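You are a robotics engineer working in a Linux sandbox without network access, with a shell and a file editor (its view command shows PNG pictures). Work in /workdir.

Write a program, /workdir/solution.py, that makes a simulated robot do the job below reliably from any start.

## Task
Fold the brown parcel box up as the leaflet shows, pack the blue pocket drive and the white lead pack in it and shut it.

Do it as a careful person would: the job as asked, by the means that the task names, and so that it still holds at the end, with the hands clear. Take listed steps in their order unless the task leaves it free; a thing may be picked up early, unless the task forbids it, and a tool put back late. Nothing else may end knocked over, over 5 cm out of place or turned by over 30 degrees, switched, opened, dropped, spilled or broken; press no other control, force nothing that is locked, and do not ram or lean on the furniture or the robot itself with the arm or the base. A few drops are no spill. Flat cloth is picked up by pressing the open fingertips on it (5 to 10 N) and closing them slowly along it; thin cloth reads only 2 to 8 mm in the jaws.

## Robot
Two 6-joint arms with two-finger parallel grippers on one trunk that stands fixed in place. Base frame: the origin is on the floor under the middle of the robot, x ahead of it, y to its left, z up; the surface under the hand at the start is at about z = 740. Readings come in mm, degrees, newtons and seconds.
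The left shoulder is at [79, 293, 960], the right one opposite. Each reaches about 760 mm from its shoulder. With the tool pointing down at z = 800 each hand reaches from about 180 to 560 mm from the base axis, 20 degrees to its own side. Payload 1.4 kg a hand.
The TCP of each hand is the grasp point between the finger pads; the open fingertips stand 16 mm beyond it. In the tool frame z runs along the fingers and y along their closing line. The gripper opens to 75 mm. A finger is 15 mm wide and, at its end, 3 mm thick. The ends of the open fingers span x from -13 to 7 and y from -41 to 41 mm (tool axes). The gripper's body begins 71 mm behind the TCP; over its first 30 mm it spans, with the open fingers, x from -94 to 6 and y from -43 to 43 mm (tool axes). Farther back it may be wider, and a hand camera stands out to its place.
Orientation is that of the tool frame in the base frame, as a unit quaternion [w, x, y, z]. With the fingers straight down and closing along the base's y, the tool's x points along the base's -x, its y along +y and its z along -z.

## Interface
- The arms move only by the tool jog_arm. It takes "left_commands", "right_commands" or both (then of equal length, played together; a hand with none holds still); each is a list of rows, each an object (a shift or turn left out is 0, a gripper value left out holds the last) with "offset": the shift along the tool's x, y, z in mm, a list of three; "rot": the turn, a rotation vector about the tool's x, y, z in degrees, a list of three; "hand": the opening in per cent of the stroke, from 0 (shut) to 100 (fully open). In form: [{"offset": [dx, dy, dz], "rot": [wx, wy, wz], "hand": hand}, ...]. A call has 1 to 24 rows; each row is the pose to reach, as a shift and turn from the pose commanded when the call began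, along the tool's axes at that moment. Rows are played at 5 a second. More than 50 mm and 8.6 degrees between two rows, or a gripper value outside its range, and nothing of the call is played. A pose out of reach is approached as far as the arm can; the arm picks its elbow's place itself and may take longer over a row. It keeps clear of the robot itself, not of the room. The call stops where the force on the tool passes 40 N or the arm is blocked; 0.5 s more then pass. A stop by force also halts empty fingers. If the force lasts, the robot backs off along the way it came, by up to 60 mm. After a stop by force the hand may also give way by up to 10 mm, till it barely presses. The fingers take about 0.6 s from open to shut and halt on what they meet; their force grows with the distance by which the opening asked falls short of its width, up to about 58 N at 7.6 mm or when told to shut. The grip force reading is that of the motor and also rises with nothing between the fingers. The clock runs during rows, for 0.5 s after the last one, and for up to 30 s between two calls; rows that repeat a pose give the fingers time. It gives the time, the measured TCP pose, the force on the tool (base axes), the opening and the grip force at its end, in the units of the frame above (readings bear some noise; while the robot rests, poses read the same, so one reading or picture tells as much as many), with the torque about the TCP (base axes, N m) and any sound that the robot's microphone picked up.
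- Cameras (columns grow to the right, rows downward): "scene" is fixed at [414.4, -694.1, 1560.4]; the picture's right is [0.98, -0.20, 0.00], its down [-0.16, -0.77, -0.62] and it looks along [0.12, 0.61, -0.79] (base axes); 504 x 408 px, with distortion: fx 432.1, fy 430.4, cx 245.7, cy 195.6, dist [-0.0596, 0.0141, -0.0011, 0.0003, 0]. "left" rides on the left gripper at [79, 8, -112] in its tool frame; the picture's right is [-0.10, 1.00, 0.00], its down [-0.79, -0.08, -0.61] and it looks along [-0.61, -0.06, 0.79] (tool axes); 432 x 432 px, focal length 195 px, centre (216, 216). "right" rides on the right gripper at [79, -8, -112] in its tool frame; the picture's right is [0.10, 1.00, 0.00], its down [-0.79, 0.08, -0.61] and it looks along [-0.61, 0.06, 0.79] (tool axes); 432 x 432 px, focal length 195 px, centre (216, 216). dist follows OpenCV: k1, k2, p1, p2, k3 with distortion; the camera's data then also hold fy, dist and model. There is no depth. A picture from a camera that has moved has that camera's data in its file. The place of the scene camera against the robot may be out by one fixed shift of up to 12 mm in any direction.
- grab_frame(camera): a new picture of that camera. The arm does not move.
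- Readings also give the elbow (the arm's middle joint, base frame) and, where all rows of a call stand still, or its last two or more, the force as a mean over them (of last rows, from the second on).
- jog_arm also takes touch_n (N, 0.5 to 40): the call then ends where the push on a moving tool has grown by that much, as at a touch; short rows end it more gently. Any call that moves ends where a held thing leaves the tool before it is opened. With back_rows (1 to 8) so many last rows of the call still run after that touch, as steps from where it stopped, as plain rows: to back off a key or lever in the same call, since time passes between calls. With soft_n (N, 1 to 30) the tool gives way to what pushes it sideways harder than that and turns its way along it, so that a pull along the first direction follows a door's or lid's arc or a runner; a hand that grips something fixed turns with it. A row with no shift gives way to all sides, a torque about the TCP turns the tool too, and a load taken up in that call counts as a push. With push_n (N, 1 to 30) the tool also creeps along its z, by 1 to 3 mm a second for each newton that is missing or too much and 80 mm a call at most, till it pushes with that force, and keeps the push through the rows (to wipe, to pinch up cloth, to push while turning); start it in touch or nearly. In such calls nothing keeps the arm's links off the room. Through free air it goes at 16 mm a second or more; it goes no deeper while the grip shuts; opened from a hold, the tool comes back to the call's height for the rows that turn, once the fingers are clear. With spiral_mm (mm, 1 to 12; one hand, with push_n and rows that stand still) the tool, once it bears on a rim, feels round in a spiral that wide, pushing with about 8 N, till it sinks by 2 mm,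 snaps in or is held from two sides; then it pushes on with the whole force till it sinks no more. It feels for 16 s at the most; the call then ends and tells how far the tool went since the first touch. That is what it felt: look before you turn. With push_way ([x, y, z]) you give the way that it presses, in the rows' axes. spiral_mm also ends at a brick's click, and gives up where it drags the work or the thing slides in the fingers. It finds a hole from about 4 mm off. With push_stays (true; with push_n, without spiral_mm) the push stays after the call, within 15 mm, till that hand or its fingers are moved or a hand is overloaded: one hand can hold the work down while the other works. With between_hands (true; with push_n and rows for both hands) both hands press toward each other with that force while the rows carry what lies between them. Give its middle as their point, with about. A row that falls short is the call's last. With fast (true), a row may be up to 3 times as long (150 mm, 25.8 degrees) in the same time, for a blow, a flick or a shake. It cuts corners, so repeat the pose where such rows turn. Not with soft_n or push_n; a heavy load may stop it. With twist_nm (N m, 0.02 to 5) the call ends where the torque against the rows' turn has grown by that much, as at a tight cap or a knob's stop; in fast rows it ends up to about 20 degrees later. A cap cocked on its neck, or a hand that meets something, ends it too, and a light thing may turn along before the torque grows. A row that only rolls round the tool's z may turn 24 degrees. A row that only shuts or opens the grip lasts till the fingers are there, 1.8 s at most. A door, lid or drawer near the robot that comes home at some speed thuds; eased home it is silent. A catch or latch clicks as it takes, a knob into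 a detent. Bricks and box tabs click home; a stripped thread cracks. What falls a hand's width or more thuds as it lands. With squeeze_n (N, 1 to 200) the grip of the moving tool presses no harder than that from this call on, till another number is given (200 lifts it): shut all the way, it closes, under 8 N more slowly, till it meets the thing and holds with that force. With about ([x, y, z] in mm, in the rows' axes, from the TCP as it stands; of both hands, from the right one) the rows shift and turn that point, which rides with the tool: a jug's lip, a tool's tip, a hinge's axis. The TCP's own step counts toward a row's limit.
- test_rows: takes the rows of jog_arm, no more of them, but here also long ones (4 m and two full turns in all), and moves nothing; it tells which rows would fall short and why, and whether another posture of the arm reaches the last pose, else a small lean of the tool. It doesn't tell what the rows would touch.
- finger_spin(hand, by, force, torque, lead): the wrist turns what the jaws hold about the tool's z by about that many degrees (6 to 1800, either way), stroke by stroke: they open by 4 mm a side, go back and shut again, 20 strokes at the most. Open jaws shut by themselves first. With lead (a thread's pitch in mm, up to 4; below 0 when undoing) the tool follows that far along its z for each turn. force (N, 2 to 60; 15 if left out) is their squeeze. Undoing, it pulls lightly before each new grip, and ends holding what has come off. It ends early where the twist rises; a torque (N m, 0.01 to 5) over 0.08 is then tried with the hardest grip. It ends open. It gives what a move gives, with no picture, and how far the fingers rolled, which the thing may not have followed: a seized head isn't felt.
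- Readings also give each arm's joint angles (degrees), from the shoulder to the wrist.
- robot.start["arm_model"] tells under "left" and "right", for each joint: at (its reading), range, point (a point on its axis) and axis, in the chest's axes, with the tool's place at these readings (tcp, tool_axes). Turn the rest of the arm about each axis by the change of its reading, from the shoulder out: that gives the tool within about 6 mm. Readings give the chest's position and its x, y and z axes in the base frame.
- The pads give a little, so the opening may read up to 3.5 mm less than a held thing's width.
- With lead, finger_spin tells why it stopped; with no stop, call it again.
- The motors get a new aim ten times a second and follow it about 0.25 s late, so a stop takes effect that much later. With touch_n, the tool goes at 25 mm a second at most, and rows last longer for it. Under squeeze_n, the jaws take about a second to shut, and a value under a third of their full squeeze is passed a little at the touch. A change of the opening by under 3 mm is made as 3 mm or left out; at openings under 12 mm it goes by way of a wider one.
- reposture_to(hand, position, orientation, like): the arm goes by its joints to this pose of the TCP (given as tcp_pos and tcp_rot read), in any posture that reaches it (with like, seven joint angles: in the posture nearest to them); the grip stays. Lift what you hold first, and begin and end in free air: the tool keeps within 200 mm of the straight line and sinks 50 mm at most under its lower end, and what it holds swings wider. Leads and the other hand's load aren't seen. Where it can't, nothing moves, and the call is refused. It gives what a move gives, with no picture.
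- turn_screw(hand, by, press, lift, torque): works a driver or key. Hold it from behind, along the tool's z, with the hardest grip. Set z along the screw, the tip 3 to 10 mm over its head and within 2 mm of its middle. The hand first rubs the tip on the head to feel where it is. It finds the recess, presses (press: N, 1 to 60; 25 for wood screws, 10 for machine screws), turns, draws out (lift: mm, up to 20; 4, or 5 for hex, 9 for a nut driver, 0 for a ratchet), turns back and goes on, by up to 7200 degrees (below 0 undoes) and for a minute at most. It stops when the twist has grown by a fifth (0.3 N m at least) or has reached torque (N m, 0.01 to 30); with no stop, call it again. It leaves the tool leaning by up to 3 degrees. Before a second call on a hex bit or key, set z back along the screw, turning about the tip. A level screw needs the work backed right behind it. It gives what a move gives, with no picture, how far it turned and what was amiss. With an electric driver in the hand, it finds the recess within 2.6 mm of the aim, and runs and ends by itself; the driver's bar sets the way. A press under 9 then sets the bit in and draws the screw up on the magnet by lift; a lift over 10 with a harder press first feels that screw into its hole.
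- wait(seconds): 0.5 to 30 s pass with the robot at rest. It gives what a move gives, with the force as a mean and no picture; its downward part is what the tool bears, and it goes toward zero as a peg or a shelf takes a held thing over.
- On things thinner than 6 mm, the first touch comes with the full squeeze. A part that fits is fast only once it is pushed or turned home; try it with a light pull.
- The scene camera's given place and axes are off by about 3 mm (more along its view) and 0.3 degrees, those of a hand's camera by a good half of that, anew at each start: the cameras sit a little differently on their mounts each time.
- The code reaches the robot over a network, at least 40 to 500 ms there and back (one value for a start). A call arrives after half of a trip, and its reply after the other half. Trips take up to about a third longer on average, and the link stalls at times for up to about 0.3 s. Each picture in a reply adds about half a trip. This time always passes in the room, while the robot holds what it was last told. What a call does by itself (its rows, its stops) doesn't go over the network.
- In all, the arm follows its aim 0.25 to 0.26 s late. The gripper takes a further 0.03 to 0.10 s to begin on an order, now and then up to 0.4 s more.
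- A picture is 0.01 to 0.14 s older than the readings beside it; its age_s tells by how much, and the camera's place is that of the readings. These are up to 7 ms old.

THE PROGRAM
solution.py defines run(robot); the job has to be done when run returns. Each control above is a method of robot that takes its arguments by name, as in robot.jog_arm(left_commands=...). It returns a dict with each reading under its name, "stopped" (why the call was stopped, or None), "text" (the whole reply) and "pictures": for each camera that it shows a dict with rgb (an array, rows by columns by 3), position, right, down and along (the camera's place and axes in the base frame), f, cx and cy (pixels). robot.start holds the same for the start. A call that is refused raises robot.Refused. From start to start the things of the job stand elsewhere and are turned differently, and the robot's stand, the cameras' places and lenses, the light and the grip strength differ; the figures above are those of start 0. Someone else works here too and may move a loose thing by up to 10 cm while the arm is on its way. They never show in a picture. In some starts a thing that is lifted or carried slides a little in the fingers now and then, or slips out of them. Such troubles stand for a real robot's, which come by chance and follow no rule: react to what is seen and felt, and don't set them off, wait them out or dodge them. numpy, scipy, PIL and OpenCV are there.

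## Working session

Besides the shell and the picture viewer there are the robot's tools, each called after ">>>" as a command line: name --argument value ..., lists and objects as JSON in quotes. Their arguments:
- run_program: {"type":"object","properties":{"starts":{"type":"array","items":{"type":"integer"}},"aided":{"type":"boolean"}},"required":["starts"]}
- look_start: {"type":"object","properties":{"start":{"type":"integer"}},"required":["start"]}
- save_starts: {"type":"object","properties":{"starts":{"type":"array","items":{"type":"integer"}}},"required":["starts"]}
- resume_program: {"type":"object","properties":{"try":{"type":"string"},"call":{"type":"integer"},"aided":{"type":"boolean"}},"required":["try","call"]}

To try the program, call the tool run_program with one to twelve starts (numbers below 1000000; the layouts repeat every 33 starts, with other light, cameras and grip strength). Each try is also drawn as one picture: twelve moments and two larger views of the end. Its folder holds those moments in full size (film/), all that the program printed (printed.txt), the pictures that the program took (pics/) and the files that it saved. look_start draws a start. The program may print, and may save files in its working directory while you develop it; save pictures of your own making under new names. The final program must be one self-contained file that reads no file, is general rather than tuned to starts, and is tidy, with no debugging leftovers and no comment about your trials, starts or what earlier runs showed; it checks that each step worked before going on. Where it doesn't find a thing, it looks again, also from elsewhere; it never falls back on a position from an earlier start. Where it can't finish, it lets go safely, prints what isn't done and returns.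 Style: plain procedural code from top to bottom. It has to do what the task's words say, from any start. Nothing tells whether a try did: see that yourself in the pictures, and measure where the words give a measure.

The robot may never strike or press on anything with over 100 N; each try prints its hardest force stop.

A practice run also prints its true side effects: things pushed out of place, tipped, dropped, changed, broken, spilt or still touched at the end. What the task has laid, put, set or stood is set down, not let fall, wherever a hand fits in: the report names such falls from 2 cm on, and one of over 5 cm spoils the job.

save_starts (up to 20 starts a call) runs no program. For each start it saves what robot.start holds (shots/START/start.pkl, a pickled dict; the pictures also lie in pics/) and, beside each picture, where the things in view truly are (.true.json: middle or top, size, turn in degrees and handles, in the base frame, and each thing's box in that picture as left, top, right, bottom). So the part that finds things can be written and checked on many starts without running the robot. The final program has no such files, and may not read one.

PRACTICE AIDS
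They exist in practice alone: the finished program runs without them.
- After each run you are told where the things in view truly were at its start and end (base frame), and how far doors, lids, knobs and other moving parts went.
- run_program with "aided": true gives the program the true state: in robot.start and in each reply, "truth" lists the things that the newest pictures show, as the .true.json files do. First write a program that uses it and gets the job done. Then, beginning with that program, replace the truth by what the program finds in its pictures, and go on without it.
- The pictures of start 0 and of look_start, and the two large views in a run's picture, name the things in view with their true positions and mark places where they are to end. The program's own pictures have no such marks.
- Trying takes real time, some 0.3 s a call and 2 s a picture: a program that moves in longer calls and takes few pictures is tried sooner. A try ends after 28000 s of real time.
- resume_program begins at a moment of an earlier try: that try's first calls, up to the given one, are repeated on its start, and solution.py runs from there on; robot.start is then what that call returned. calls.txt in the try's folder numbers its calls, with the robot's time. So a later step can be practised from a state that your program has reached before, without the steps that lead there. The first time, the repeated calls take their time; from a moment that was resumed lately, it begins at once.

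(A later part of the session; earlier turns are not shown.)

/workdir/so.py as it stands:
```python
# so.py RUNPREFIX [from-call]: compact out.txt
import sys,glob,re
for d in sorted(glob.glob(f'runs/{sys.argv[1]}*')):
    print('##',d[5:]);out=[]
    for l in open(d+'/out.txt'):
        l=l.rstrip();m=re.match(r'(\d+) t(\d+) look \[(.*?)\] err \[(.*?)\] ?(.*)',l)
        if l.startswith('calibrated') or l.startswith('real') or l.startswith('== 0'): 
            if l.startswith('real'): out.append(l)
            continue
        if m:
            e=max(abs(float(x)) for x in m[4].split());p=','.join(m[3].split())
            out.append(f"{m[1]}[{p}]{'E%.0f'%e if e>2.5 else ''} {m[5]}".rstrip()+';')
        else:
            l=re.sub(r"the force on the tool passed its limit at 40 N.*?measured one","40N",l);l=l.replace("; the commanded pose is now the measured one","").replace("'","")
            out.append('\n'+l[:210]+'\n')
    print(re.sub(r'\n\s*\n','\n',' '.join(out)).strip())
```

```bash
cd /workdir; cat f/z_run.py f/x_dev.py f/x_e3.py f/e_look.py mk.py
```

```text
# ---------------------------------------------------------------- the job

def begin(robot):
    cameras = {name: new_view(picture)['pose'] for name, picture in robot.start['pictures'].items()}
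    poses = {hand: read_pose(robot.start, hand) for hand in HANDS}
    S.clear()
    S.update(robot=robot, reply=robot.start, command=poses, jaws={hand: OPEN for hand in HANDS},
             fit={hand: ARM_MEAN for hand in HANDS}, camera={hand: inv(poses[hand]) @ cameras[hand] for hand in HANDS},
             box=new_box(), views=[], adrift=set(), clicks=0, carrying=False, calibrated=False,
             items=[new_item('lead pack', 'white', 100, 50, 20), new_item('pocket drive', 'blue', 98, 54, 17)])
    S['camera']['scene'] = cameras['scene']


def look_around():
    until('Calibrating the arms', lambda: S['calibrated'], calibrate, 3)
    survey()
    S['box']['flip'] = 1.0 if cos(S['box']['place'][2]) < 0 else -1.0
    S['front hand'], S['back hand'] = HANDS[::int(S['box']['flip'])]


def clear_the_table():
    jobs = [ear_needs(end, s) for end in MARK for s in MARK] + [front_needs()]
    choose_home(jobs)
    zone = np.vstack([swept_points(job) for job in jobs])
    zone = at(on_table(S['home'], S['box']['flip']), zone[zone[:, 2] < 30])
    for item in sorted(S['items'], key=lambda item: item['place'][0]):
        set_aside(item, zone)


def fold_sides():
    fold_alone('side-', 81.5, 14)
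    fold_alone('side+', 81.5, 14)


def fold_ears():
    for end in (-1, 1):
        for s in (1, -1):
            fold_ear(end, s)


def fold_flap_and_wings():
    fold_alone('flap', 44, 10)
    fold_alone('wing+', 86, 12)
    fold_alone('wing-', 86, 12)


def pack_items():
    for item, s in zip(S['items'], (-1, 1)):
        pack_item(item, s)


STEPS = [look_around, clear_the_table, fold_sides, fold_ears, fold_front, fold_flap_and_wings, raise_back, pack_items, shut_lid]


def run(robot):
    begin(robot)
    for step in STEPS:
        step()
# ---- dev hooks (not part of the final program)
import sys,pickle,time,zlib,base64,traceback,os
np.set_printoptions(suppress=True,linewidth=220,precision=1)
_f=open('out.txt','w');_p=print
def print(*a): _p(*a,file=_f,flush=True)
SHORT={'right side':'side+','left side':'side-','right front ear':'front ear+','left front ear':'front ear-','right back ear':'back ear+','left back ear':'back ear-','front wall':'front','wall top':'top','inner wall':'inner','back wall':'back','lid':'lid','lid flap':'flap','right lid wing':'wing+','left lid wing':'wing-'}
D=dict(looks=[],n=0,calls=[],shots=[],A={},P={},off=np.zeros(3))
def _truth(r):
    for t in r.get('truth') or []:
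        if 'now' in t:
            n=SHORT.get(t['name'][17:],t['name'])
            D['A'][n]=t['now']
        elif 'centre' in t: D['P'][t['name']]=np.array([*t['centre'][:2],t['yaw'],t['centre'][2]-740,t.get('tilt',0)])
def TA():
    sw=str.maketrans('+-','-+') if S['box']['flip']<0 else {}
    return {k.translate(sw):v for k,v in D['A'].items()}
def ab(n): return n.replace('front ear','fe').replace('back ear','be').replace('side','s').replace('wing','w').replace('front','F').replace('inner','I').replace('top','T').replace('back','B').replace('lid','L').replace('flap','fl')
def state_line(only=None): return ' '.join(f'{ab(k)}{v:.0f}' if k[-1] not in '+-' else f'{ab(k)}:{v:.0f}' for k,v in sorted(TA().items()) if abs(v)>1.5 and (only is None or only(k)))
_call=call
def call(name,**a):
    r=_call(name,**a);D['n']+=1;_truth(r)
    if name=='grab_frame':
        D['shots'].append(dict(n=D['n'],cam=a['camera'],pic=r['pictures'][a['camera']],A=TA(),P=dict(D['P']),fit=dict(S['fit']),camera=dict(S['camera']),place=S['box']['place'],angles=dict(S['box']['angles']),flip=S['box']['flip']))
    else:
        fr=sys._getframe(1);who=[]
        while fr:
            if fr.f_code.co_name not in('play','follow','follow_in_room','until','<lambda>','run','<listcomp>','<dictcomp>','_run','w'): who.append(fr.f_code.co_name+':'+str(fr.f_lineno))
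            if fr.f_code.co_name=='run': break
            fr=fr.f_back
        B=pose_of(S['box']) if S['box']['place'] is not None else np.eye(4);tips={}
        for h in HANDS:
            if h+'_commands' in a: tips[h]=(at(inv(B),hand_now(h)['point']),B[:3,:3].T@r[h+'_contact_force'],r[h+'_finger_gap'],r[h+'_grasp_force'])
        odd=[l[:200] for l in r['text'].split('\n') if 'reach' in l or 'stopped' in l or 'heard' in l]
        D['calls'].append(dict(n=D['n'],t=r['time_s'],who=who[:3],tips=tips,A=TA(),P=dict(D['P']),odd=odd,place=S['box']['place']))
        if odd: print('  !!',D['n'],who[:2],odd)
    return r
def perr(thing,name,half=False):
    if name not in D['P']: return ''
    e=thing['place']-D['P'][name][:3]
    e[2]=wrapped(2*(e[2]-90))/2 if half else wrapped(e[2])
    return e
_shoot=shoot
def shoot(c):
    v=_shoot(c);v['n']=D['n'];return v
_follow_box=follow_box
def follow_box(views,creases,reach):
    b=S['box'];D['looks'].append(dict(n=[v['n'] for v in views],creases=dict(creases),reach=reach,place=b['place'],angles=dict(b['angles']),flip=b['flip'],off=D['off'],A=TA(),P=dict(D['P'])))
    ok=_follow_box(views,creases,reach);A=TA()
    print(D['n'],'t%.0f'%S['reply']['time_s'],'look' if ok else 'LOOK FAILED',b['place'].round().astype(int),'err',perr(b,'brown parcel box')-D['off'] if A else '',' '.join(f"{ab(k)}={b['angles'][k]:.0f}({A.get(k,0):.0f})" for k in creases))
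    return ok
_fit_arms=fit_arms
def fit_arms(s,r):
    D['mis']=_fit_arms(s,r);D['sight']=s;return D['mis']
_calibrate=calibrate
def calibrate():
    try: _calibrate()
    finally:
        if D['P']: D['off']=perr(S['box'],'brown parcel box')
        print('calibrated t',S['reply']['time_s'],'off',D['off'],'n',''.join(o['hand'][0] for o in D.get('sight',[])),'mis',D.get('mis',np.zeros(1)).round())
def save_state(k):
    st={key:v for key,v in S.items() if key not in('robot','reply','views')}
    pickle.dump(dict(S=st,k=k,n=D['n'],off=D['off'],t=S['reply']['time_s']),open(f'state{k}.pkl','wb'))
def run(robot):
    if RESUME: robot.start=robot.wait(seconds=.5);S.update(robot=robot,reply=robot.start,views=[])
    else: begin(robot)
    _truth(robot.start);k0=0;t0=time.time()
    try:
        if RESUME:
            R=pickle.loads(zlib.decompress(base64.b64decode(RESUME)));S.update(R['S']);S.setdefault('adrift',set());k0=R['k'];D['n']=R['n']+1;D['off']=R['off']
            if AT:
                D['n']=AT[0]+1;S['box']['place']=AT[1][:3]+D['off'];S['box']['angles'].update(AT[2]);S['box']['place'][2]=S['box']['place'][2]%360 if S['box']['flip']>0 else S['box']['place'][2]
                S['command']={h:read_pose(robot.start,h) for h in HANDS};S['jaws']={h:min(robot.start[h+'_finger_gap'],75) for h in HANDS}
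                if AT[3] is not None: k0=AT[3]
        for k,step in enumerate(STEPS):
            if k<k0: continue
            if k>=STOP: break
            save_state(k);print('==',k,step.__name__,'call',D['n'],'t',S['reply']['time_s'],state_line());step()
        else: k+=1
        save_state(k);print('END t',S['reply']['time_s'],state_line(),{n[:5]:p for n,p in D['P'].items()})
    except Exception:
        e=sys.exc_info()[1];print('FAILED',e if isinstance(e,Failed) else traceback.format_exc()[-900:],state_line())
    print('real',round(time.time()-t0))
    pickle.dump(D['shots'],open('shots.pkl','wb'));pickle.dump(D['calls'],open('calls.pkl','wb'));pickle.dump(D['looks'],open('looks.pkl','wb'))
def exp():
    fold_alone('side+',81.5,7);fold_alone('flap',44,5);fold_alone('wing+',86,7);fold_alone('wing-',86,7)
STEPS[2]=exp
# ---------------------------------------------------------------- looking

def camera_at(hand, read, fit):
    return true_pose(hand, read, fit) @ S['camera'][hand] @ frame(fit[14:17], turn(fit[11:14]))


def shoot(camera):
    view = new_view(call('grab_frame', camera=camera)['pictures'][camera])
    if camera == 'scene':
        return dict(view, pose=S['camera']['scene'])
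    read = view['pose'] @ inv(S['camera'][camera])
    return dict(view, hand=camera, read=read, pose=camera_at(camera, read, S['fit'][camera]))


def view_from(hand, point, side, height):
    """Takes a picture with the fingers over the point and the camera on that side, or from as near as the arm gets."""
    toward = unit((arm_base(hand) - point) * (1, 1, 0))
    options = [touch((*(point + shift * toward)[:2], TABLE + height), tool_axes(unit(side) + swing * toward, lean), jaws=OPEN)
               for shift in (0, 30, 60, 100, 150, 200, -40, -80) for swing in (0, 0.4, 1, 3) for lean in (22, 10, 32)]
    margins = reach_margin(hand, np.array([option['pose'] for option in options]))
    rise(hand, min(height, free_height()))
    travel(hand, options[np.minimum(margins, 4).argmax()])
    return shoot(hand)


def find_blank():
    """Finds the flat blank with the scene camera, looking again with the arms drawn back where it is not clear."""
    box = S['box']
    for hand in (None,) + HANDS:
        if hand:
            park(hand)
        view = shoot('scene')
        box['place'], match = find_anywhere([view], box)
        if match > 0.4 and fit_outline([view], box, (6, 3, 3))[0] > 0.7:
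            return view
    raise Failed('the blank was not found')


def calibration_poses(hand, count):
    """Poses from which the hand's camera sees the blank, as unlike one another in their joint angles as can be."""
    B, options = pose_of(S['box']), []
    for aim, swing, lean, roll, distance in lattice((-110, 0, 110, 210), range(0, 360, 30), (-20, 0, 20, 35),
                                                    (-30, 0, 30), (210, 260)):
        R = turn(Z, swing) @ turn(X, roll) @ tool_axes(X, lean)
        T = frame(at(B, (0, aim, 0)) - R @ (S['camera'][hand][:3, 3] + distance * unit((-0.15, 0, 1))), R)
        if at(T, (0, 0, TIP))[2] > TABLE + 65 and max(T[0, 3] - 20, at(T, WRIST_IN_TOOL)[0]) < min(B[0, 3] + 40, 500):
            options.append(T)
    options = np.array(options)
    options = options[(reach_margin(hand, options) > 8) & (options[:, 0, 3] > 260)]
    q = joints_for(hand, options)[0] * (2, 1, 1, 1, 1.5, 0.6)
    chosen = [np.linalg.norm(q - q.mean(0), axis=1).argmin()]
    while len(chosen) < count:
        chosen.append(np.linalg.norm(q[:, None] - q[chosen], axis=2).min(1).argmax())
    chosen[1:] = sorted(chosen[1:], key=lambda k: q[k, 5])
    return [touch(at(T, (-3, 0, TIP)), T[:3, :3], jaws=OPEN) for T in options[chosen]]


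def sight_blank(view, rough):
    """The blank's pose as the camera sees it, with the weights of its six parts; None where it is not seen well."""
    blank = dict(S['box'])
    search_place([view], blank, 80 if rough else 24, 12 if rough else 4)
    match, (V,), slopes = fit_outline([view], blank, (16, 10, 6, 3, 3) if rough else (8, 4, 3), None, 0.01, (5, 15))
    slopes = slopes[:, 3:]
    if match < 0.8 or len(slopes) < 60:
        return None
    spread, axes = np.linalg.eigh(np.linalg.inv(slopes.T @ slopes) * 0.25 + np.diag([0.1**2] * 3 + [0.5**2] * 3))
    return dict(hand=view['hand'], read=view['read'], V=V, weights=(axes / np.sqrt(spread)).T)


def fit_arms(sightings, rough_place):
    """Fits both arms' errors and the blank's place to all sightings of it; gives how badly each one fits."""
    spread = np.concatenate([ARM_SPREAD, ARM_SPREAD, (8, 8, 0.5)])
    mean = np.concatenate([ARM_MEAN, ARM_MEAN, rough_place])

    def parts(x):
        values = mean + x * spread
        return dict(left=values[:17], right=values[17:34]), values[34:]

    def misfit(x):
        fits, place = parts(x)
        errors = []
        for one in sightings:
            E = inv(camera_at(one['hand'], one['read'], fits[one['hand']])) @ on_table(place) @ inv(one['V'])
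            errors.append(one['weights'] @ np.concatenate([turn_vector(E[:3, :3]), E[:3, 3]]))
        return np.concatenate(errors + [x])

    start = (np.concatenate([S['fit']['left'], S['fit']['right'], S['box']['place']]) - mean) / spread
    result = least_squares(misfit, least_squares(misfit, start, max_nfev=3).x, loss='soft_l1', f_scale=2, max_nfev=8)
    S['fit'], S['box']['place'] = parts(result.x)
    return np.linalg.norm(result.fun[:6 * len(sightings)].reshape(-1, 6), axis=1)


def calibrate():
    """Learns where the hands truly are from pictures of the flat blank, which must lie still meanwhile."""
    box, sightings = S['box'], []
    find_blank()
    rough_place = box['place']
    for hand in HANDS[::-1]:
        park(other(hand))
        for waypoint in calibration_poses(hand, 8):
            travel(hand, waypoint)
            known = sum(one['hand'] == hand for one in sightings)
            S['views'].append(shoot(hand))
            sighting = sight_blank(S['views'][-1], known < 3)
            if sighting:
                sightings.append(sighting)
                misfits = fit_arms(sightings, rough_place)
        park(hand)
        if sum(one['hand'] == hand for one in sightings) < 5:
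            raise Failed(f'the {hand} camera saw too little of the blank')
    blank, view = dict(box, place=rough_place), shoot('scene')
    if fit_outline([view], blank, (6, 3))[0] < 0.6 or np.abs(blank['place'] - rough_place).max() > 4 or misfits.max() > 12:
        raise Failed('the blank was moved')
    S['camera']['scene'] = on_table(box['place']) @ inv(on_table(blank['place'])) @ S['camera']['scene']
    S['views'].append(dict(view, pose=S['camera']['scene']))
    S['calibrated'] = True


def follow_box(views, creases, reach):
    """Updates the box's place and those creases (name: least and greatest angle) from the views, if they fit."""
    box = dict(S['box'], angles=dict(S['box']['angles']))
    search_place(views, box, reach, reach / 3)
    fit_outline(views, box, (5,), {name: 8.0 if name in creases else 2.0 for name in box['angles']})
    box['angles'] = dict(S['box']['angles'])
    for name, (low, high) in creases.items():
        search_crease(views, box, name, low, high)
    match = fit_outline(views, box, (4, 3), {name: 3.0 if name in creases else 1.5 for name in box['angles']})[0]
    if match > 0.78:
        S['box']['place'] = box['place']
        S['box']['angles'].update({name: box['angles'][name] for name in creases})
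    return match > 0.78


def view_of_box(hand, y):
    B = pose_of(S['box'])
    return view_from(hand, at(B, (0, y, 0)), B[:3, 1] * (1 if hand == S['back hand'] else -1), free_height())


def look_at_box(spots, creases=None):
    """Looks from the spots (hand: y on the box); where the box is not found, from farther off and all around."""
    creases = creases or {}
    views = [view_of_box(hand, y) for hand, y in spots.items()]
    if follow_box(views, creases, 32):
        return
    for hand in HANDS:
        park(hand)
    B = pose_of(S['box'])
    views = [shoot('scene')] + [view_from(hand, B[:3, 3] + 170 * SIDE[hand] * Y, SIDE[hand] * Y, 200) for hand in HANDS]
    search_place(views, S['box'], 130, 45)
    for hand in HANDS:
        park(hand)
    everything = {name: (angle - 20, angle + 20) for name, angle in S['box']['angles'].items() if angle > 5}
    if not follow_box(views[1:] + [view_of_box(hand, y) for hand, y in spots.items()], {**everything, **creases}, 32):
        raise Failed('the box was not made out')


SURVEY = [('left', (420, 330)), ('left', (440, 130)), ('right', (420, -130)), ('right', (420, -400))]


def survey_view(hand, spot):
    return view_from(hand, np.array([*spot, TABLE]), SIDE[hand] * Y, 200)


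def spot_item(item, views):
    """Takes the item's place from the view that shows it best, if one does."""
    place, match = max((find_anywhere([view], item) for view in views), key=lambda found: found[1])
    item['place'] = place if match > 0.55 else None
    return match > 0.55


def find_item(item):
    """Looks for an item, on the table or on the card, from one spot after another."""
    for hand, spot in SURVEY[:2] + [('left', (520, 200)), ('left', (330, 230)), ('left', (420, 0))] + SURVEY[2:]:
        park(other(hand))
        views = [survey_view(hand, spot), shoot('scene')]
        if spot_item(item, [dict(view, table=view['table'] + view['card']) for view in views]):
            return
    raise Failed(f"the {item['name']} was not found")


def survey():
    """Finds the items, and charts how far each cell is from the table's rim and from what stands on the table."""
    for view in S['views']:
        if 'hand' in view:
            view['pose'] = camera_at(view['hand'], view['read'], S['fit'][view['hand']])
    views = []
    for hand, spot in SURVEY:
        park(other(hand))
        views.append(survey_view(hand, spot))
    free = (top_view(S['views'] + views, 'table') > 0.7).astype(np.uint8)
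    for item in S['items']:
        if not spot_item(item, views[:2] + S['views'][-1:]):
            find_item(item)
    for thing in [S['box']] + S['items']:
        cells = (at(pose_of(thing), thing['points'])[:, :2] - CORNER) / CELL
        for k in range(len(thing['panels'])):
            cv2.fillConvexPoly(free, cv2.convexHull(cells[thing['owner'] == k, ::-1].astype(np.int32)), 1)
    free = cv2.morphologyEx(cv2.morphologyEx(free, cv2.MORPH_CLOSE, np.ones((9, 9))), cv2.MORPH_OPEN, np.ones((9, 9)))
    patches = cv2.connectedComponents(free)[1]
    free = (patches == np.bincount(patches[free > 0]).argmax()).astype(np.uint8)
    in_front = (free.cumsum(0) == 0) & (free.sum(0) > 25)
    for name, inside in (('footing', free), ('room', free | in_front)):
        inward, outward = (cv2.distanceTransform(part, cv2.DIST_L2, 5) for part in (inside, 1 - inside))
        S[name] = (inward - outward) * CELL
    S['views'] = []


def charted(name, points):
    cell = np.clip((points[..., :2] - CORNER) / CELL + 0.5, 0, np.array(CELLS) - 1).astype(int)
    return S[name][cell[..., 0], cell[..., 1]]
# mk.py [final] [stop=K] [res=RUNDIR:K] : build solution.py from f/
import sys,glob,pickle,zlib,base64,py_compile
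a=dict(x.split('=') if '=' in x else (x,1) for x in sys.argv[1:])
parts=[p for p in sorted(glob.glob('/workdir/f/*.py')) if '/x_' not in p]
s='\n\n\n'.join(open(p).read().rstrip() for p in parts)+'\n'
if 'final' not in a:
    R=None;AT=None
    if 'res' in a:
        d,k=a['res'].split(':');d=(glob.glob(f'/workdir/runs/{d}') or glob.glob(f'/workdir/runs/{d}*'))[0];raw=open(f'{d}/state{k}.pkl','rb').read();R=base64.b64encode(zlib.compress(raw)).decode()
        st=pickle.loads(raw);print('resume',d.split('/')[-1],'call',st['n'],'t',st['t'],[l for l in open(d+'/calls.txt') if l.startswith(f"{st['n']} ")])
        if 'at' in a:
            c=[c for c in pickle.load(open(d+'/calls.pkl','rb')) if c['n']<=int(a['at'])][-1]
            AT=f"({a['at']},np.array({c['P']['brown parcel box'].tolist()}),{c['A']},{a.get('k')})";print('at',a['at'])
    s+='\n\n'+open('/workdir/f/x_dev.py').read()+f"\nSTOP={a.get('stop',99)}\nRESUME={R!r}\nAT={AT}\n"
    if 'extra' in a: s+=open(f"/workdir/f/x_{a['extra']}.py").read()
open('/workdir/solution.py','w').write(s);py_compile.compile('/workdir/solution.py',doraise=True)
```

```bash
cd /workdir; cat f/f_place.py f/h_items.py; grep -n "def pinned" -A48 p/x_prim.py
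```

```text
# ---------------------------------------------------------------- where the box has to lie

def spread_over(frames, points):
    return points @ frames[:, :3, :3].transpose(0, 2, 1) + frames[:, None, :3, 3]


def gap_to(item, points):
    """How far points in the room are from the item, seen from above."""
    return (np.abs(at(inv(pose_of(item)), points)[..., :2]) - item['half']).max(-1)


def swept_points(job):
    """Points of the box and of the hands during a job (hand: waypoints), in the box's frame."""
    points = [points_of(S['box'])]
    for path in job.values():
        for waypoint in path[::3] + path[-1:]:
            tips = [(0, s * (waypoint['jaws'] / 2 + 5), TIP) for s in MARK]
            points.append(at(waypoint['pose'], np.vstack([TOOL_CORNERS, tips])))
    return np.vstack(points)


def job_margins(places, job, items):
    """For each place of the box, the least margin of a job: in reach, in room, and in table under what is pressed."""
    box = S['box']
    B = on_table(places, box['flip'])
    points = swept_points(job)
    spots = spread_over(B, points)
    pressed = [point['point'] for path in job.values() for point in path if point['push'][2] < -7]
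    margins = [(charted('room', spots) + 0.3 * points[:, 2] - 6).min(1) / 3,
               (charted('footing', spread_over(B, np.array([NONE, 70 * Y]))).min(1) - 45) / 3]
    margins += [(gap_to(item, spots[:, points[:, 2] < 30]) - 8).min(1) / 3 for item in items if not item['floor']]
    if pressed:
        margins.append(charted('footing', spread_over(B, np.array(pressed))).min(1) / 3)
    for hand, path in job.items():
        poses = np.array([point['pose'] for point in path[::3] + path[-1:]]) @ np.diag([1, box['flip'], 1, 1])
        margins.append(reach_margin(hand, B[:, None] @ poses).min(1))
    if len(job) > 1:
        margins.append(15 - np.abs(wrapped(places[:, 2] - 90 - 90 * box['flip'])))
    return np.min(margins, 0)


def place_distance(places, place):
    return np.hypot(np.linalg.norm(places[:, :2] - place[:2], axis=1), 3 * wrapped(places[:, 2] - place[2]))


def square_places(swing):
    return lattice(range(300, 530, 8), range(-300, 110, 12), 90 + 90 * S['box']['flip'] + around(swing, 6))


def choose_home(jobs):
    """The place that best suits all the jobs for two hands; one that is clear of the items if there is such."""
    places = square_places(6)
    places = places[np.abs(places[:, 1]) < 140]
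    cost = 0.012 * place_distance(places, np.array([390, -80, 90 + 90 * S['box']['flip']]))
    for items in (S['items'], []):
        margins = np.array([job_margins(places, job, items) for job in jobs])
        best = (np.minimum(margins, 5).mean(0) + np.minimum(margins.min(0), 5) - cost).argmax()
        if margins[:, best].min() > 3:
            break
    S['home'] = places[best]


def drag(options, shift):
    """Presses with the best of the options (hand, waypoint in the room) and slides what lies under the fingers."""
    def worth(option):
        hand, start = option
        trailing = (at(start['pose'], WRIST_IN_TOOL) - start['point']) @ unit(shift)
        ends = [start, beside(start, shift), beside(start, 70 * Z)]
        return min(reach_margin(hand, np.array([end['pose'] for end in ends])).min(), 6, trailing + 25,
                   charted('footing', np.array([end['point'] for end in ends])).min() / 6)

    hand, start = max(options, key=worth)
    if worth((hand, start)) < 0:
        return None
    park(other(hand))
    rise(hand, free_height())
    travel(hand, beside(start, 70 * Z))
    follow_in_room({hand: [beside(start, z * Z) for z in (10, 2)]}, 20)
    path = [beside(start, 2 * Z)] * 2 + [beside(start, shift + 2 * Z)]
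    follow_in_room({hand: path}, 12, push_n=5, push_way=(start['pose'][:3, :3].T @ -Z).tolist())
    rise(hand, 70)
    return hand


def drag_blank(place):
    B, shift = pose_of(S['box']), np.array([*(place - S['box']['place'])[:2], 0])
    options = [(hand, touch(at(B, (x, y, CARD)), tool_axes(side * B[:3, 1], lean), jaws=OPEN))
               for lean in (0, 20) for x in (0, -35, 35) for y in (40, 0, 110, 190, -50)
               for hand in HANDS[::-1] for side in MARK]
    for share in (1, 0.7, 0.4):
        hand = drag(options, 1.3 * share * shift + 18 * unit(shift))
        if hand:
            S['box']['place'] = S['box']['place'] + share * shift
            return hand
    raise Failed('the blank cannot be reached')


def carry_box(place):
    """Pinches a raised side wall and slides the box by it as far toward the place as the arm reaches."""
    box, options = S['box'], []
    change = np.append((place - box['place'])[:2], wrapped(place[2] - box['place'][2]))
    for share, lean, y, s, out, h in lattice((1, 0.7, 0.4), (0, 20), (0, -25, 25), (1, -1), (1, -1), (1, 0)):
        angle = box['angles']['side' + MARK[s]]
        if angle > 40:
            pinch = touch((s * HALF_X, y, 27), tool_axes(out * Y, lean))
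            over = beside(pinch, (30 * s * cos(angle), 0, 0), 38)
            poses = on_table(box['place'] + np.outer(np.linspace(0, share, 8), change), box['flip'])
            path = [moved(B, beside(pinch, 2 * Z)) for B in poses]
            ends = [[moved(B, beside(over, z * Z)) for z in (60, 0)] for B in poses[[0, -1]]]
            margin = reach_margin(HANDS[int(h)], np.array([point['pose'] for point in path + ends[0] + ends[1]])).min()
            options.append((min(margin, 4) + 3 * share, margin, HANDS[int(h)], share, path, ends))
    _, margin, hand, share, path, ends = max(options, key=lambda option: option[0])
    if margin < 0:
        raise Failed('the box cannot be reached')
    park(other(hand))
    rise(hand, free_height())
    travel(hand, beside(ends[0][0], Z * (free_height() - 100)))
    follow_in_room({hand: ends[0]}, 25)
    follow_in_room({hand: [beside(path[0], -2 * Z)]}, 10, 2, squeeze_n=200)
    follow_in_room({hand: path + [beside(path[-1], -2 * Z)]}, 20)
    box['place'] = box['place'] + share * change
    follow_in_room({hand: [beside(path[-1], -2 * Z, 8), ends[1][1], ends[1][1], ends[1][0]]}, 25)
    return hand


def ready_for(jobs):
    """Moves the box, if need be, to where one of these jobs can be done, and gives that job's number."""
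    box = S['box']
    for moves in range(6):
        here = [job_margins(box['place'][None], job, S['items'])[0] for job in jobs]
        if max(here) >= 1.5:
            break
        walls = max(box['angles']['side+'], box['angles']['side-']) > 40
        places = square_places(30) if walls else lattice(range(290, 530, 8), range(-340, 110, 12), box['place'][2:])
        margins = np.max([job_margins(places, job, S['items']) for job in jobs], 0)
        cost = 0.012 * place_distance(places, S['home']) + 0.006 * place_distance(places, box['place'])
        best = (np.minimum(margins, 6) + 2 * np.minimum(margins, 2.5) - cost).argmax()
        if margins[best] < max(here) + 1 or moves == 5:
            break
        hand = carry_box(places[best]) if walls else drag_blank(places[best])
        look_at_box({hand: 90 * outward(hand)[1]})
    if max(here) < -3:
        raise Failed('there is no place where the hands reach the box')
    return int(np.minimum(here, 2).argmax())


def outward(hand):
    """The way from the box to that hand's side of it, in the box's frame."""
    return Y if hand == S['back hand'] else -Y
# ---------------------------------------------------------------- the items

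def grip_on(item, side, lean):
    """The waypoint that takes the item across its width, in the item's frame."""
    return touch((0, 4 * side, item['floor'] + 5 + lean / 10), tool_axes(side * Y, lean), jaws=2 * item['half'][0] + 16)


def choose_grip(item):
    """The best margin of reach, with the hand, the camera's side and the lean that give it."""
    options = []
    for lean in (20, 28, 10):
        for hand in HANDS:
            for side in MARK:
                grip = moved(pose_of(item), grip_on(item, side, lean))
                poses = np.array([beside(grip, z * Z)['pose'] for z in (0, 80)])
                options.append((min(reach_margin(hand, poses).min(), 5), hand, side, lean))
    return max(options, key=lambda option: option[0])


def follow_item(item, view):
    """Updates the item's place from the view, if it fits; the item may lie on the table or on the card."""
    view = dict(view, table=view['table'] + view['card'])
    for reach in (16, 120):
        trial = dict(item)
        search_place([view], trial, reach, reach / 2)
        if fit_outline([view], trial, (8, 4, 3))[0] > 0.75:
            item['place'] = trial['place']
            return True
    return False


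def look_at_item(item):
    hand = min(HANDS, key=lambda hand: np.linalg.norm(arm_base(hand)[:2] - item['place'][:2]) - 100 * SIDE[hand])
    park(other(hand))
    view = view_from(hand, pose_of(item)[:3, 3] + 20 * SIDE[hand] * Y, SIDE[hand] * Y, free_height())
    if not follow_item(item, view):
        find_item(item)


def pull_nearer(item):
    """Lays a fingertip on an item that no grip reaches and draws it toward the left arm."""
    top = pose_of(item)[:3, 3] + item['thick'] * Z
    way = unit(np.array([330, 230, top[2]]) - top)
    back = unit((arm_base('left') - top) * (1, 1, 0))
    options = [('left', touch(top, turn(np.cross(Z, back), tilt) @ tool_axes(turn(Z, swing) @ back)))
               for tilt in (30, 40, 50, 60) for swing in (90, -90)]
    for distance in (min(130, np.linalg.norm(top[:2] - (330, 230))), 90, 60, 40):
        path = at(pose_of(item), points_of(item))[:, None] + np.outer(np.linspace(0, distance, 6), way)
        if all(gap_to(rest, path).min() > 5 for rest in S['items'] if rest is not item) and drag(options, distance * way):
            item['place'] = item['place'] + 0.9 * distance * way
            return look_at_item(item)
    raise Failed(f"the {item['name']} cannot be reached")


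def within_reach(item):
    for _ in range(4):
        if choose_grip(item)[0] > 2:
            break
        look_at_item(item)
        if choose_grip(item)[0] <= 2:
            pull_nearer(item)
    return choose_grip(item)[1:]


def take(item, hand, side, lean):
    """Comes over the item, looks where it lies now, and takes it."""
    grip = grip_on(item, side, lean)
    park(other(hand))
    rise(hand, free_height())
    for _ in range(3):
        aim = pose_of(item)
        travel(hand, moved(aim, beside(grip, Z * (free_height() - 25), OPEN)))
        if not follow_item(item, shoot(hand)):
            find_item(item)
            raise Failed(f"the {item['name']} lay elsewhere")
        if apart(aim, pose_of(item))[0] < 15:
            break
    grip = moved(pose_of(item), grip)
    if reach_margin(hand, grip['pose']) < 0:
        raise Failed(f"the {item['name']} lay out of that grip's reach")
    follow_in_room({hand: [beside(grip, z * Z) for z in (60, 35, 35, 15, 4, 0)]}, 30)
    follow_in_room({hand: [dict(grip, jaws=0)] * 6}, squeeze_n=25)
    check_grip(item, hand)


def check_grip(item, hand):
    if not -6 < S['reply'][hand + '_finger_gap'] - 2 * item['half'][0] < 3:
        raise Failed(f"the {item['name']} is not in the fingers")


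def item_way(item, hand, grip, goal):
    """Waypoints that carry the gripped item to just over the goal, level, and no higher than what it passes needs."""
    start = pose_of(item)
    spin = bearing(*(goal[:3, :3] @ start[:3, :3].T)[1::-1, 0])
    shares = np.linspace(0, 1, int(np.linalg.norm(goal[:2, 3] - start[:2, 3]) / 20) + 6)
    ways = [[frame(np.append((start + t * (goal - start))[:2, 3], TABLE), turn(Z, t * angle) @ start[:3, :3]) for t in shares]
            for angle in (spin, spin - 360 * np.sign(spin))]
    way = max(ways, key=lambda way: reach_margin(hand, np.array([frame(60 * Z) @ T @ grip['pose'] for T in way])).min())
    own = np.vstack([points_of(item) * (1, 1, 0), at(grip['pose'], TOOL_CORNERS) - 20 * Z])
    others = np.vstack([at(pose_of(thing), points_of(thing)) + thing['thick'] / 2 * Z
                        for thing in [S['box']] + S['items'] if thing is not item])
    heights = []
    for T in way:
        offsets = others - at(T, own)[:, None]
        heights.append(max([18.0, *(offsets[np.linalg.norm(offsets[..., :2], axis=-1) < 35, 2] + 12)]))
    heights = [max(heights[max(k - 1, 0):k + 2]) for k in range(len(way))]
    return [moved(frame(z * Z) @ T, dict(grip, jaws=0, push=1.5 * Z)) for T, z in zip(way, heights)]


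def move_item(item, hand, side, lean, goal):
    """Takes the item and sets it down with its underside's middle at the goal (a frame in the room)."""
    take(item, hand, side, lean)
    grip = grip_on(item, side, lean)
    way = item_way(item, hand, grip, goal)
    end = moved(goal @ frame(-item['floor'] * Z), dict(grip, jaws=0))
    height = way[-1]['point'][2] - end['point'][2]
    S['carrying'] = True
    follow_in_room({hand: way + [beside(end, height * Z)]}, 25)
    check_grip(item, hand)
    follow_in_room({hand: [beside(end, 8 * Z), beside(end, 3 * Z), end, dict(end, push=-2 * Z)]}, 15)
    S['carrying'] = False
    jaws = 2 * item['half'][0] + 7
    follow_in_room({hand: [beside(end, z * Z, jaws) for z in (0, 0, 0, 0, 15, 30, 85)]})
    item['place'] = np.array([*goal[:2, 3], bearing(goal[1, 0], goal[0, 0])])


def set_aside(item, zone):
    """Moves an item that lies in the zone of the work (points in the room) to the nearest free spot outside it."""
    def done():
        return gap_to(item, zone).min() > 14

    def act():
        hand, side, lean = within_reach(item)
        if done():
            return
        places = lattice(range(230, 600, 15), range(60, 440, 15), range(0, 360, 15))
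        frames, grip = on_table(places), grip_on(item, side, lean)
        spots = spread_over(frames, points_of(item) * (1.4, 1.1, 0))
        margins = [reach_margin(hand, frame(z * Z) @ frames @ grip['pose']) for z in (0, 80)]
        margins += [charted('footing', spots).min(1) / 2]
        margins += [(gap_to(rest, spots).min(1) - 15) / 3 for rest in S['items'] if rest is not item]
        busy = np.vstack([zone, at(pose_of(S['box']), points_of(S['box']))])
        margins.append([((np.abs(at(inv(T), busy)[:, :2]) - item['half']).max(1).min() - 20) / 3 for T in frames])
        best = (np.minimum(np.min(margins, 0), 7) - 0.004 * place_distance(places, item['place'])).argmax()
        move_item(item, hand, side, lean, frames[best])

    until(f"Setting the {item['name']} aside", done, act, 4)


def berth(item, s):
    """Where the item is let down in the box: along that side wall, tipped so that the finger clears the wall."""
    return frame((s * (62 - item['half'][0]), 4, CARD + item['half'][0] * sin(8)), turn(Y, -8 * s))


def packed(item):
    corners = at(inv(pose_of(S['box'])) @ pose_of(item), item['points'])
    return np.abs(corners[:, 0]).max() < 73 and -62 < corners[:, 1].min() and corners[:, 1].max() < 72


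def pack_item(item, s):
    box, tried = S['box'], []

    def done():
        if tried:
            hand = tried[-1]
            view = view_of_box(hand, 40 * outward(hand)[1])
            follow_box([view], {}, 16)
            if not follow_item(item, view):
                find_item(item)
            item['floor'] = CARD * (np.abs(at(inv(pose_of(box)), pose_of(item)[:3, 3])[:2]).max() < HALF_Y)
        return packed(item)

    def act():
        hand, side, lean = within_reach(item)
        inside = berth(item, s) @ frame(R=turn(Z, 0 if side * outward(hand)[1] > 0 else 180))
        end = moved(inside, grip_on(item, side, lean))
        ready_for([{hand: [beside(end, 70 * Z), end]}])
        tried.append(hand)
        move_item(item, hand, side, lean, pose_of(box) @ inside @ np.diag([box['flip'], 1, 1, 1]))
        item['floor'] = CARD

    until(f"Packing the {item['name']}", done, act, 5)
28:def pinned(k,top=38,sq=14,N=15,final=None):
29-    h=k.h;th=k.th;b=float(np.clip(67-k.L*np.cos(np.radians(th)),8,k.L+7))
30-    if th<4: b=10
31-    g0=b+k.L*np.cos(np.radians(th));g=min(g0+7,75);p=np.array([-b,0,3.]);a0=-3
32-    trun(h,[k.T(p+Z*(15+k.L*np.sin(np.radians(th))),a0,-g/2)],grip=g/.75,mm=40,deg=8)
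33-    path=tpath(h,[k.T(p+Z*4,a0,-g/2),k.T(p-Z,a0,-g/2)],mm=15)
34-    play({h:path+[to_cmd(h,k.T(p,a0,-g/2),-Z*f,(-3,-k.s*g*.4,TIP)) for f in (N/2,N,N)]});k.rep('down b=%d'%b)
35-    hh=k.L*np.sin(np.radians(th))-g0*np.sin(np.radians(a0))-1.5
36-    def gap(a):
37-        t=np.arange(th,180.);e=np.stack([b+k.L*np.cos(np.radians(t)),k.L*np.sin(np.radians(t))-1.5],1)
38-        i=np.argmin(np.abs(e@[-np.sin(np.radians(a)),np.cos(np.radians(a))]-hh)+(t>100+a)*99)
39-        return e[i]@[np.cos(np.radians(a)),np.sin(np.radians(a))]
40-    steps(h,[k.T(p,a0,-gap(a0)/2)]*4,[gap(a0)-12],N,k,squeeze_n=sq);k.rep('squeezed')
41-    A=list(np.linspace(a0,top,int((top-a0)/5.5)+2)[1:])
42-    G=[gap(a) for a in A]
43-    gend=max(b*.55,G[-1]-25) if not final else b*.8
44-    if th>35: A+=[top]*3;G+=list(np.linspace(G[-1],gend,4)[1:])
45-    A+=[top];G+=[G[-1]]
46-    steps(h,[k.T(p,a,-g/2) for a,g in zip(A,G)],[max(g-12,gend) for g in G],N,k,squeeze_n=sq);k.rep('rolled')
47-    if final:
48-        A=[];G=[]
49-        for t in np.linspace(130,final,8):
50-            e=32*cs(t)+1.5*cs(t-90)+(b,0,-1.5);A.append(min(top,np.degrees(np.arctan2(e[2],e[0]))));G.append(np.linalg.norm(e))
51-        A+=A[-1:];G+=G[-1:]
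52-        steps(h,[k.T(p,a,-g/2) for a,g in zip(A,G)],G,N,k);k.rep('flat')
53-        A=A[::-1];G=G[::-1]
54-        steps(h,[k.T(p,a,-g/2) for a,g in zip(A,G)],G,N,k)
55-    G=list(np.linspace(G[-1],75,7)[1:]);A=list(np.linspace(top,top-20,7)[1:])
56-    Ts=[k.T(p,a,-g/2) for a,g in zip(A,G)];G+=[75]*3
57-    Ts+=[k.T(p+Z*z,a,-37.5) for z,a in ((4,top-20),(25,top-26),(55,top-32))]
58-    steps(h,Ts,G,[N,N*.85,N*.7,N*.55,N*.4,N*.2,0,0,0],k);k.rep('up');resync(h)
59-def carry(h,name,cam,x,y,yaw,along=0):
60-    k=K(h,name,cam);B=box_true();G=frame((x,y,740),turn(Z,yaw))@inv(B);c=np.array([30*np.cos(np.radians(k.th)),along,0])
61-    trun(h,[k.T(c+Z*90,0,0)],grip=50,mm=40,deg=8);trun(h,[k.T(c+Z*28,0,0)],mm=25)
62-    A=k.T((0,along,28),0,0);steps(h,[A]*4,[0],squeeze_n=200);k.rep('pinch')
63-    trun(h,[frame(Z*2)@A,frame(Z*2)@G@A,G@A],mm=20,deg=4);steps(h,[G@A]*3,[35]);trun(h,[frame(Z*60)@G@A],mm=30);k.rep('carried')
64-    if DRY(): S['robot'].dry_box(x,y,yaw)
```

```bash
cd /workdir; ls runs | tail -8; python3 st.py 061; python3 so.py 061; cat cl.py st.py
```

```text
057_start14
057_start26
058_start0
058_start2
058_start3
059_start0
060_start0
061_start0
## 061_start0
170 r (111,-2) 0->15  o0 z-1.9 F-1,12 g70/0 b0 a0
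178 r (106,-1) 15->26  o0 z-2.5 F1,11 g74/0 b0 a15| o-16 z12.5 F-1,17 g44/13 b-8 a54
196 r (104,-1) 26->36  o0 z-2.2 F-2,12 g75/0 b0 a26| o-16 z12.0 F7,18 g38/10 b-8 a72
212 r (100,-1) 36->65  o0 z-2.0 F-1,14 g75/0 b0 a36| o-33 z2.2 F5,21 g15/0 b2 a129
220 r (77,-1) 65->76  o0 z-2.7 F-0,14 g75/0 b0 a65| o-27 z9.0 F-1,23 g37/0 b0 a124| o-2 z30.5 F-5,-2 g74/0 b-14 a76
237 r (69,-1) 76->80  o0 z-2.7 F-1,15 g75/0 b0 a76| o-24 z10.8 F7,22 g43/0 b0 a126| o-3 z30.1 F-3,-1 g75/0 b-12 a80
246 r (67,0) 80->82  o0 z-2.1 F-0,12 g75/0 b0 a80| o-24 z10.9 F6,24 g45/0 b0 a126| o-2 z29.9 F-3,-1 g74/0 b-11 a82
257 r (-2,304) 0->18  o0 z-2.1 F1,13 g63/0 b0 a0| o-12 z10.7 F3,18 g37/8 b-4 a40
265 r (-2,295) 18->48  o0 z-2.1 F-1,13 g74/0 b0 a18| o-20 z10.9 F2,18 g37/0 b3 a98
275 r (103,217) 1->12  o0 z-2.0 F-0,17 g61/0 b0 a1| o-18 z8.5 F-2,20 g32/0 b0 a12
283 r (94,218) 12->33  o0 z-1.9 F-1,9 g75/0 b0 a12| o-19 z11.6 F4,14 g39/0 b-5 a60
291 r (90,217) 33->67  o0 z-1.9 F-2,10 g74/0 b0 a33| o-33 z3.7 F-1,22 g18/0 b0 a134
299 r (73,217) 67->52  o0 z-2.0 F0,14 g75/0 b0 a67| o-27 z10.0 F6,23 g39/0 b0 a67| o-4 z30.1 F-5,-3 g74/0 b0 a52
308 r (79,218) 52->72  o0 z-2.0 F0,14 g74/0 b0 a52| o-29 z6.8 F-2,24 g29/0 b0 a129
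316 r (71,218) 72->56  o0 z-2.1 F-0,12 g72/0 b0 a72| o-25 z9.8 F4,22 g39/0 b1 a72| o-3 z31.0 F-4,-2 g75/0 b-1 a56
325 r (77,219) 56->56  o0 z-2.4 F-0,13 g75/0 b0 a56| o-28 z8.9 F8,23 g36/0 b0 a72| o-4 z31.5 F-5,-3 g74/0 b-2 a56
## 061_start0
== 2 exp call 166 t 338.9 s-:81
 168[384,-83,181] s+=-1(0); 
  !! 171 [act:1130, fold_alone:1134] [stopped in row 16 (right hand): 40N]
Folding the side+: stopped in row 16 (right hand): 40N.
 176[387,-84,180] s+=13(15); 
184 t371 LOOK FAILED [387 -84 180] err [-7.8 -0.1  0.1] s+=30(26)
 194[396,-84,180] s+=23(26) s-=82(80); 202[404,-82,179] s+=32(36); 210[369,-99,180]; 218[367,-98,181] s+=67(65); 227[381,-98,179] s+=77(76) fe+=-2(-1) be+=-2(-1); 235[369,-110,174]; 244[381,-112,174] s+=81(80) fe+=-1(0) be+=-0(0); 253[391,-113,173] s+=84(82) fe+=-1(-0) be+=-0(0); 255[391,-114,173] fl=-1(0); 263[392,-111,172] fl=17(18); 271[392,-114,172] fl=48(48); 273[392,-112,172] w+=-1(1); 281[392,-112,173] w+=11(12); 289[400,-107,175] w+=32(33); 297[399,-107,175] w+=69(67); 306[400,-108,175] w+=55(52); 314[399,-107,175] w+=73(72); 323[400,-107,175] w+=59(56); 332[402,-107,175] w+=58(56); 
FAILED Folding the wing+ did not work fl48 s+:82 s-:80 w+:56
 real 411
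# cl.py RUNPREFIX n0 n1 : list calls
import sys,glob,pickle,numpy as np
np.set_printoptions(suppress=True,linewidth=220,precision=0)
d=(glob.glob(f"runs/{sys.argv[1]}") or glob.glob(f"runs/{sys.argv[1]}*"))[0];C=pickle.load(open(d+'/calls.pkl','rb'));a,b=int(sys.argv[2]),int(sys.argv[3]);keys=sys.argv[4:] 
def v(x): return '('+','.join(f'{t:.0f}' for t in x)+')'
for c in C:
    if a<=c['n']<=b:
        print(c['n'],'t%.0f'%c['t'],'<'.join(c['who'][:2]),' '.join(f"{h[0]} tip{v(t[0])} F{v(t[1])} g{t[2]:.0f}/{t[3]:.0f}" for h,t in c['tips'].items()),' '.join(f"{k}={c['A'].get(k,0):.0f}" for k in keys),v(c['P']['brown parcel box']) if 'brown parcel box' in c['P'] else '',*c['odd'])
# st.py RUNPREFIX : one line per stroke
import sys,glob,pickle,numpy as np
for d in sorted(glob.glob(f"runs/{sys.argv[1]}*")):
    C=pickle.load(open(d+'/calls.pkl','rb'));print('##',d[5:]);i=0
    while i<len(C):
        if 'fold_alone' in ''.join(C[i]['who'][:2]) and C[i]['who'][0][:3]=='act':
            j=i
            while j<len(C) and C[j]['who'][0][:3]=='act': j+=1
            G=C[i:j];i=j;A0,A1=G[0]['A'],G[-1]['A'];h=list(G[0]['tips'])[0]
            n=max(('side+','side-','flap','wing+','wing-'),key=lambda k:max(abs(c['A'].get(k,0)-A0.get(k,0)) for c in G))
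            if A0.get(n,0)>float(sys.argv[2] if len(sys.argv)>2 else 99): continue
            t=G[0]['tips'][h][0];ax=1 if abs(t[1])>250 else 0;u=np.eye(3)[ax]*np.sign(t[ax]);P0=G[0]['P']['brown parcel box'];fl=1 if abs(P0[2])>90 else -1
            R=np.array([[fl*np.cos(np.radians(P0[2])),np.sin(np.radians(P0[2]))*fl],[-np.sin(np.radians(P0[2])),np.cos(np.radians(P0[2]))]])
            print(G[0]['n'],h[0],f"({t[0]:.0f},{t[1]:.0f}) {A0.get(n,0):.0f}->{A1.get(n,0):.0f}",'|'.join(f" o{(c['tips'][h][0]-t)@u:.0f} z{c['tips'][h][0][2]:.1f} F{c['tips'][h][1]@u:.0f},{c['tips'][h][1][2]:.0f} g{c['tips'][h][2]:.0f}/{c['tips'][h][3]:.0f} b{(R@(c['P']['brown parcel box'][:2]-P0[:2]))@u[:2]:.0f} a{c['A'].get(n,0):.0f}" for c in G[:-1][:3]))
        else: i+=1
```

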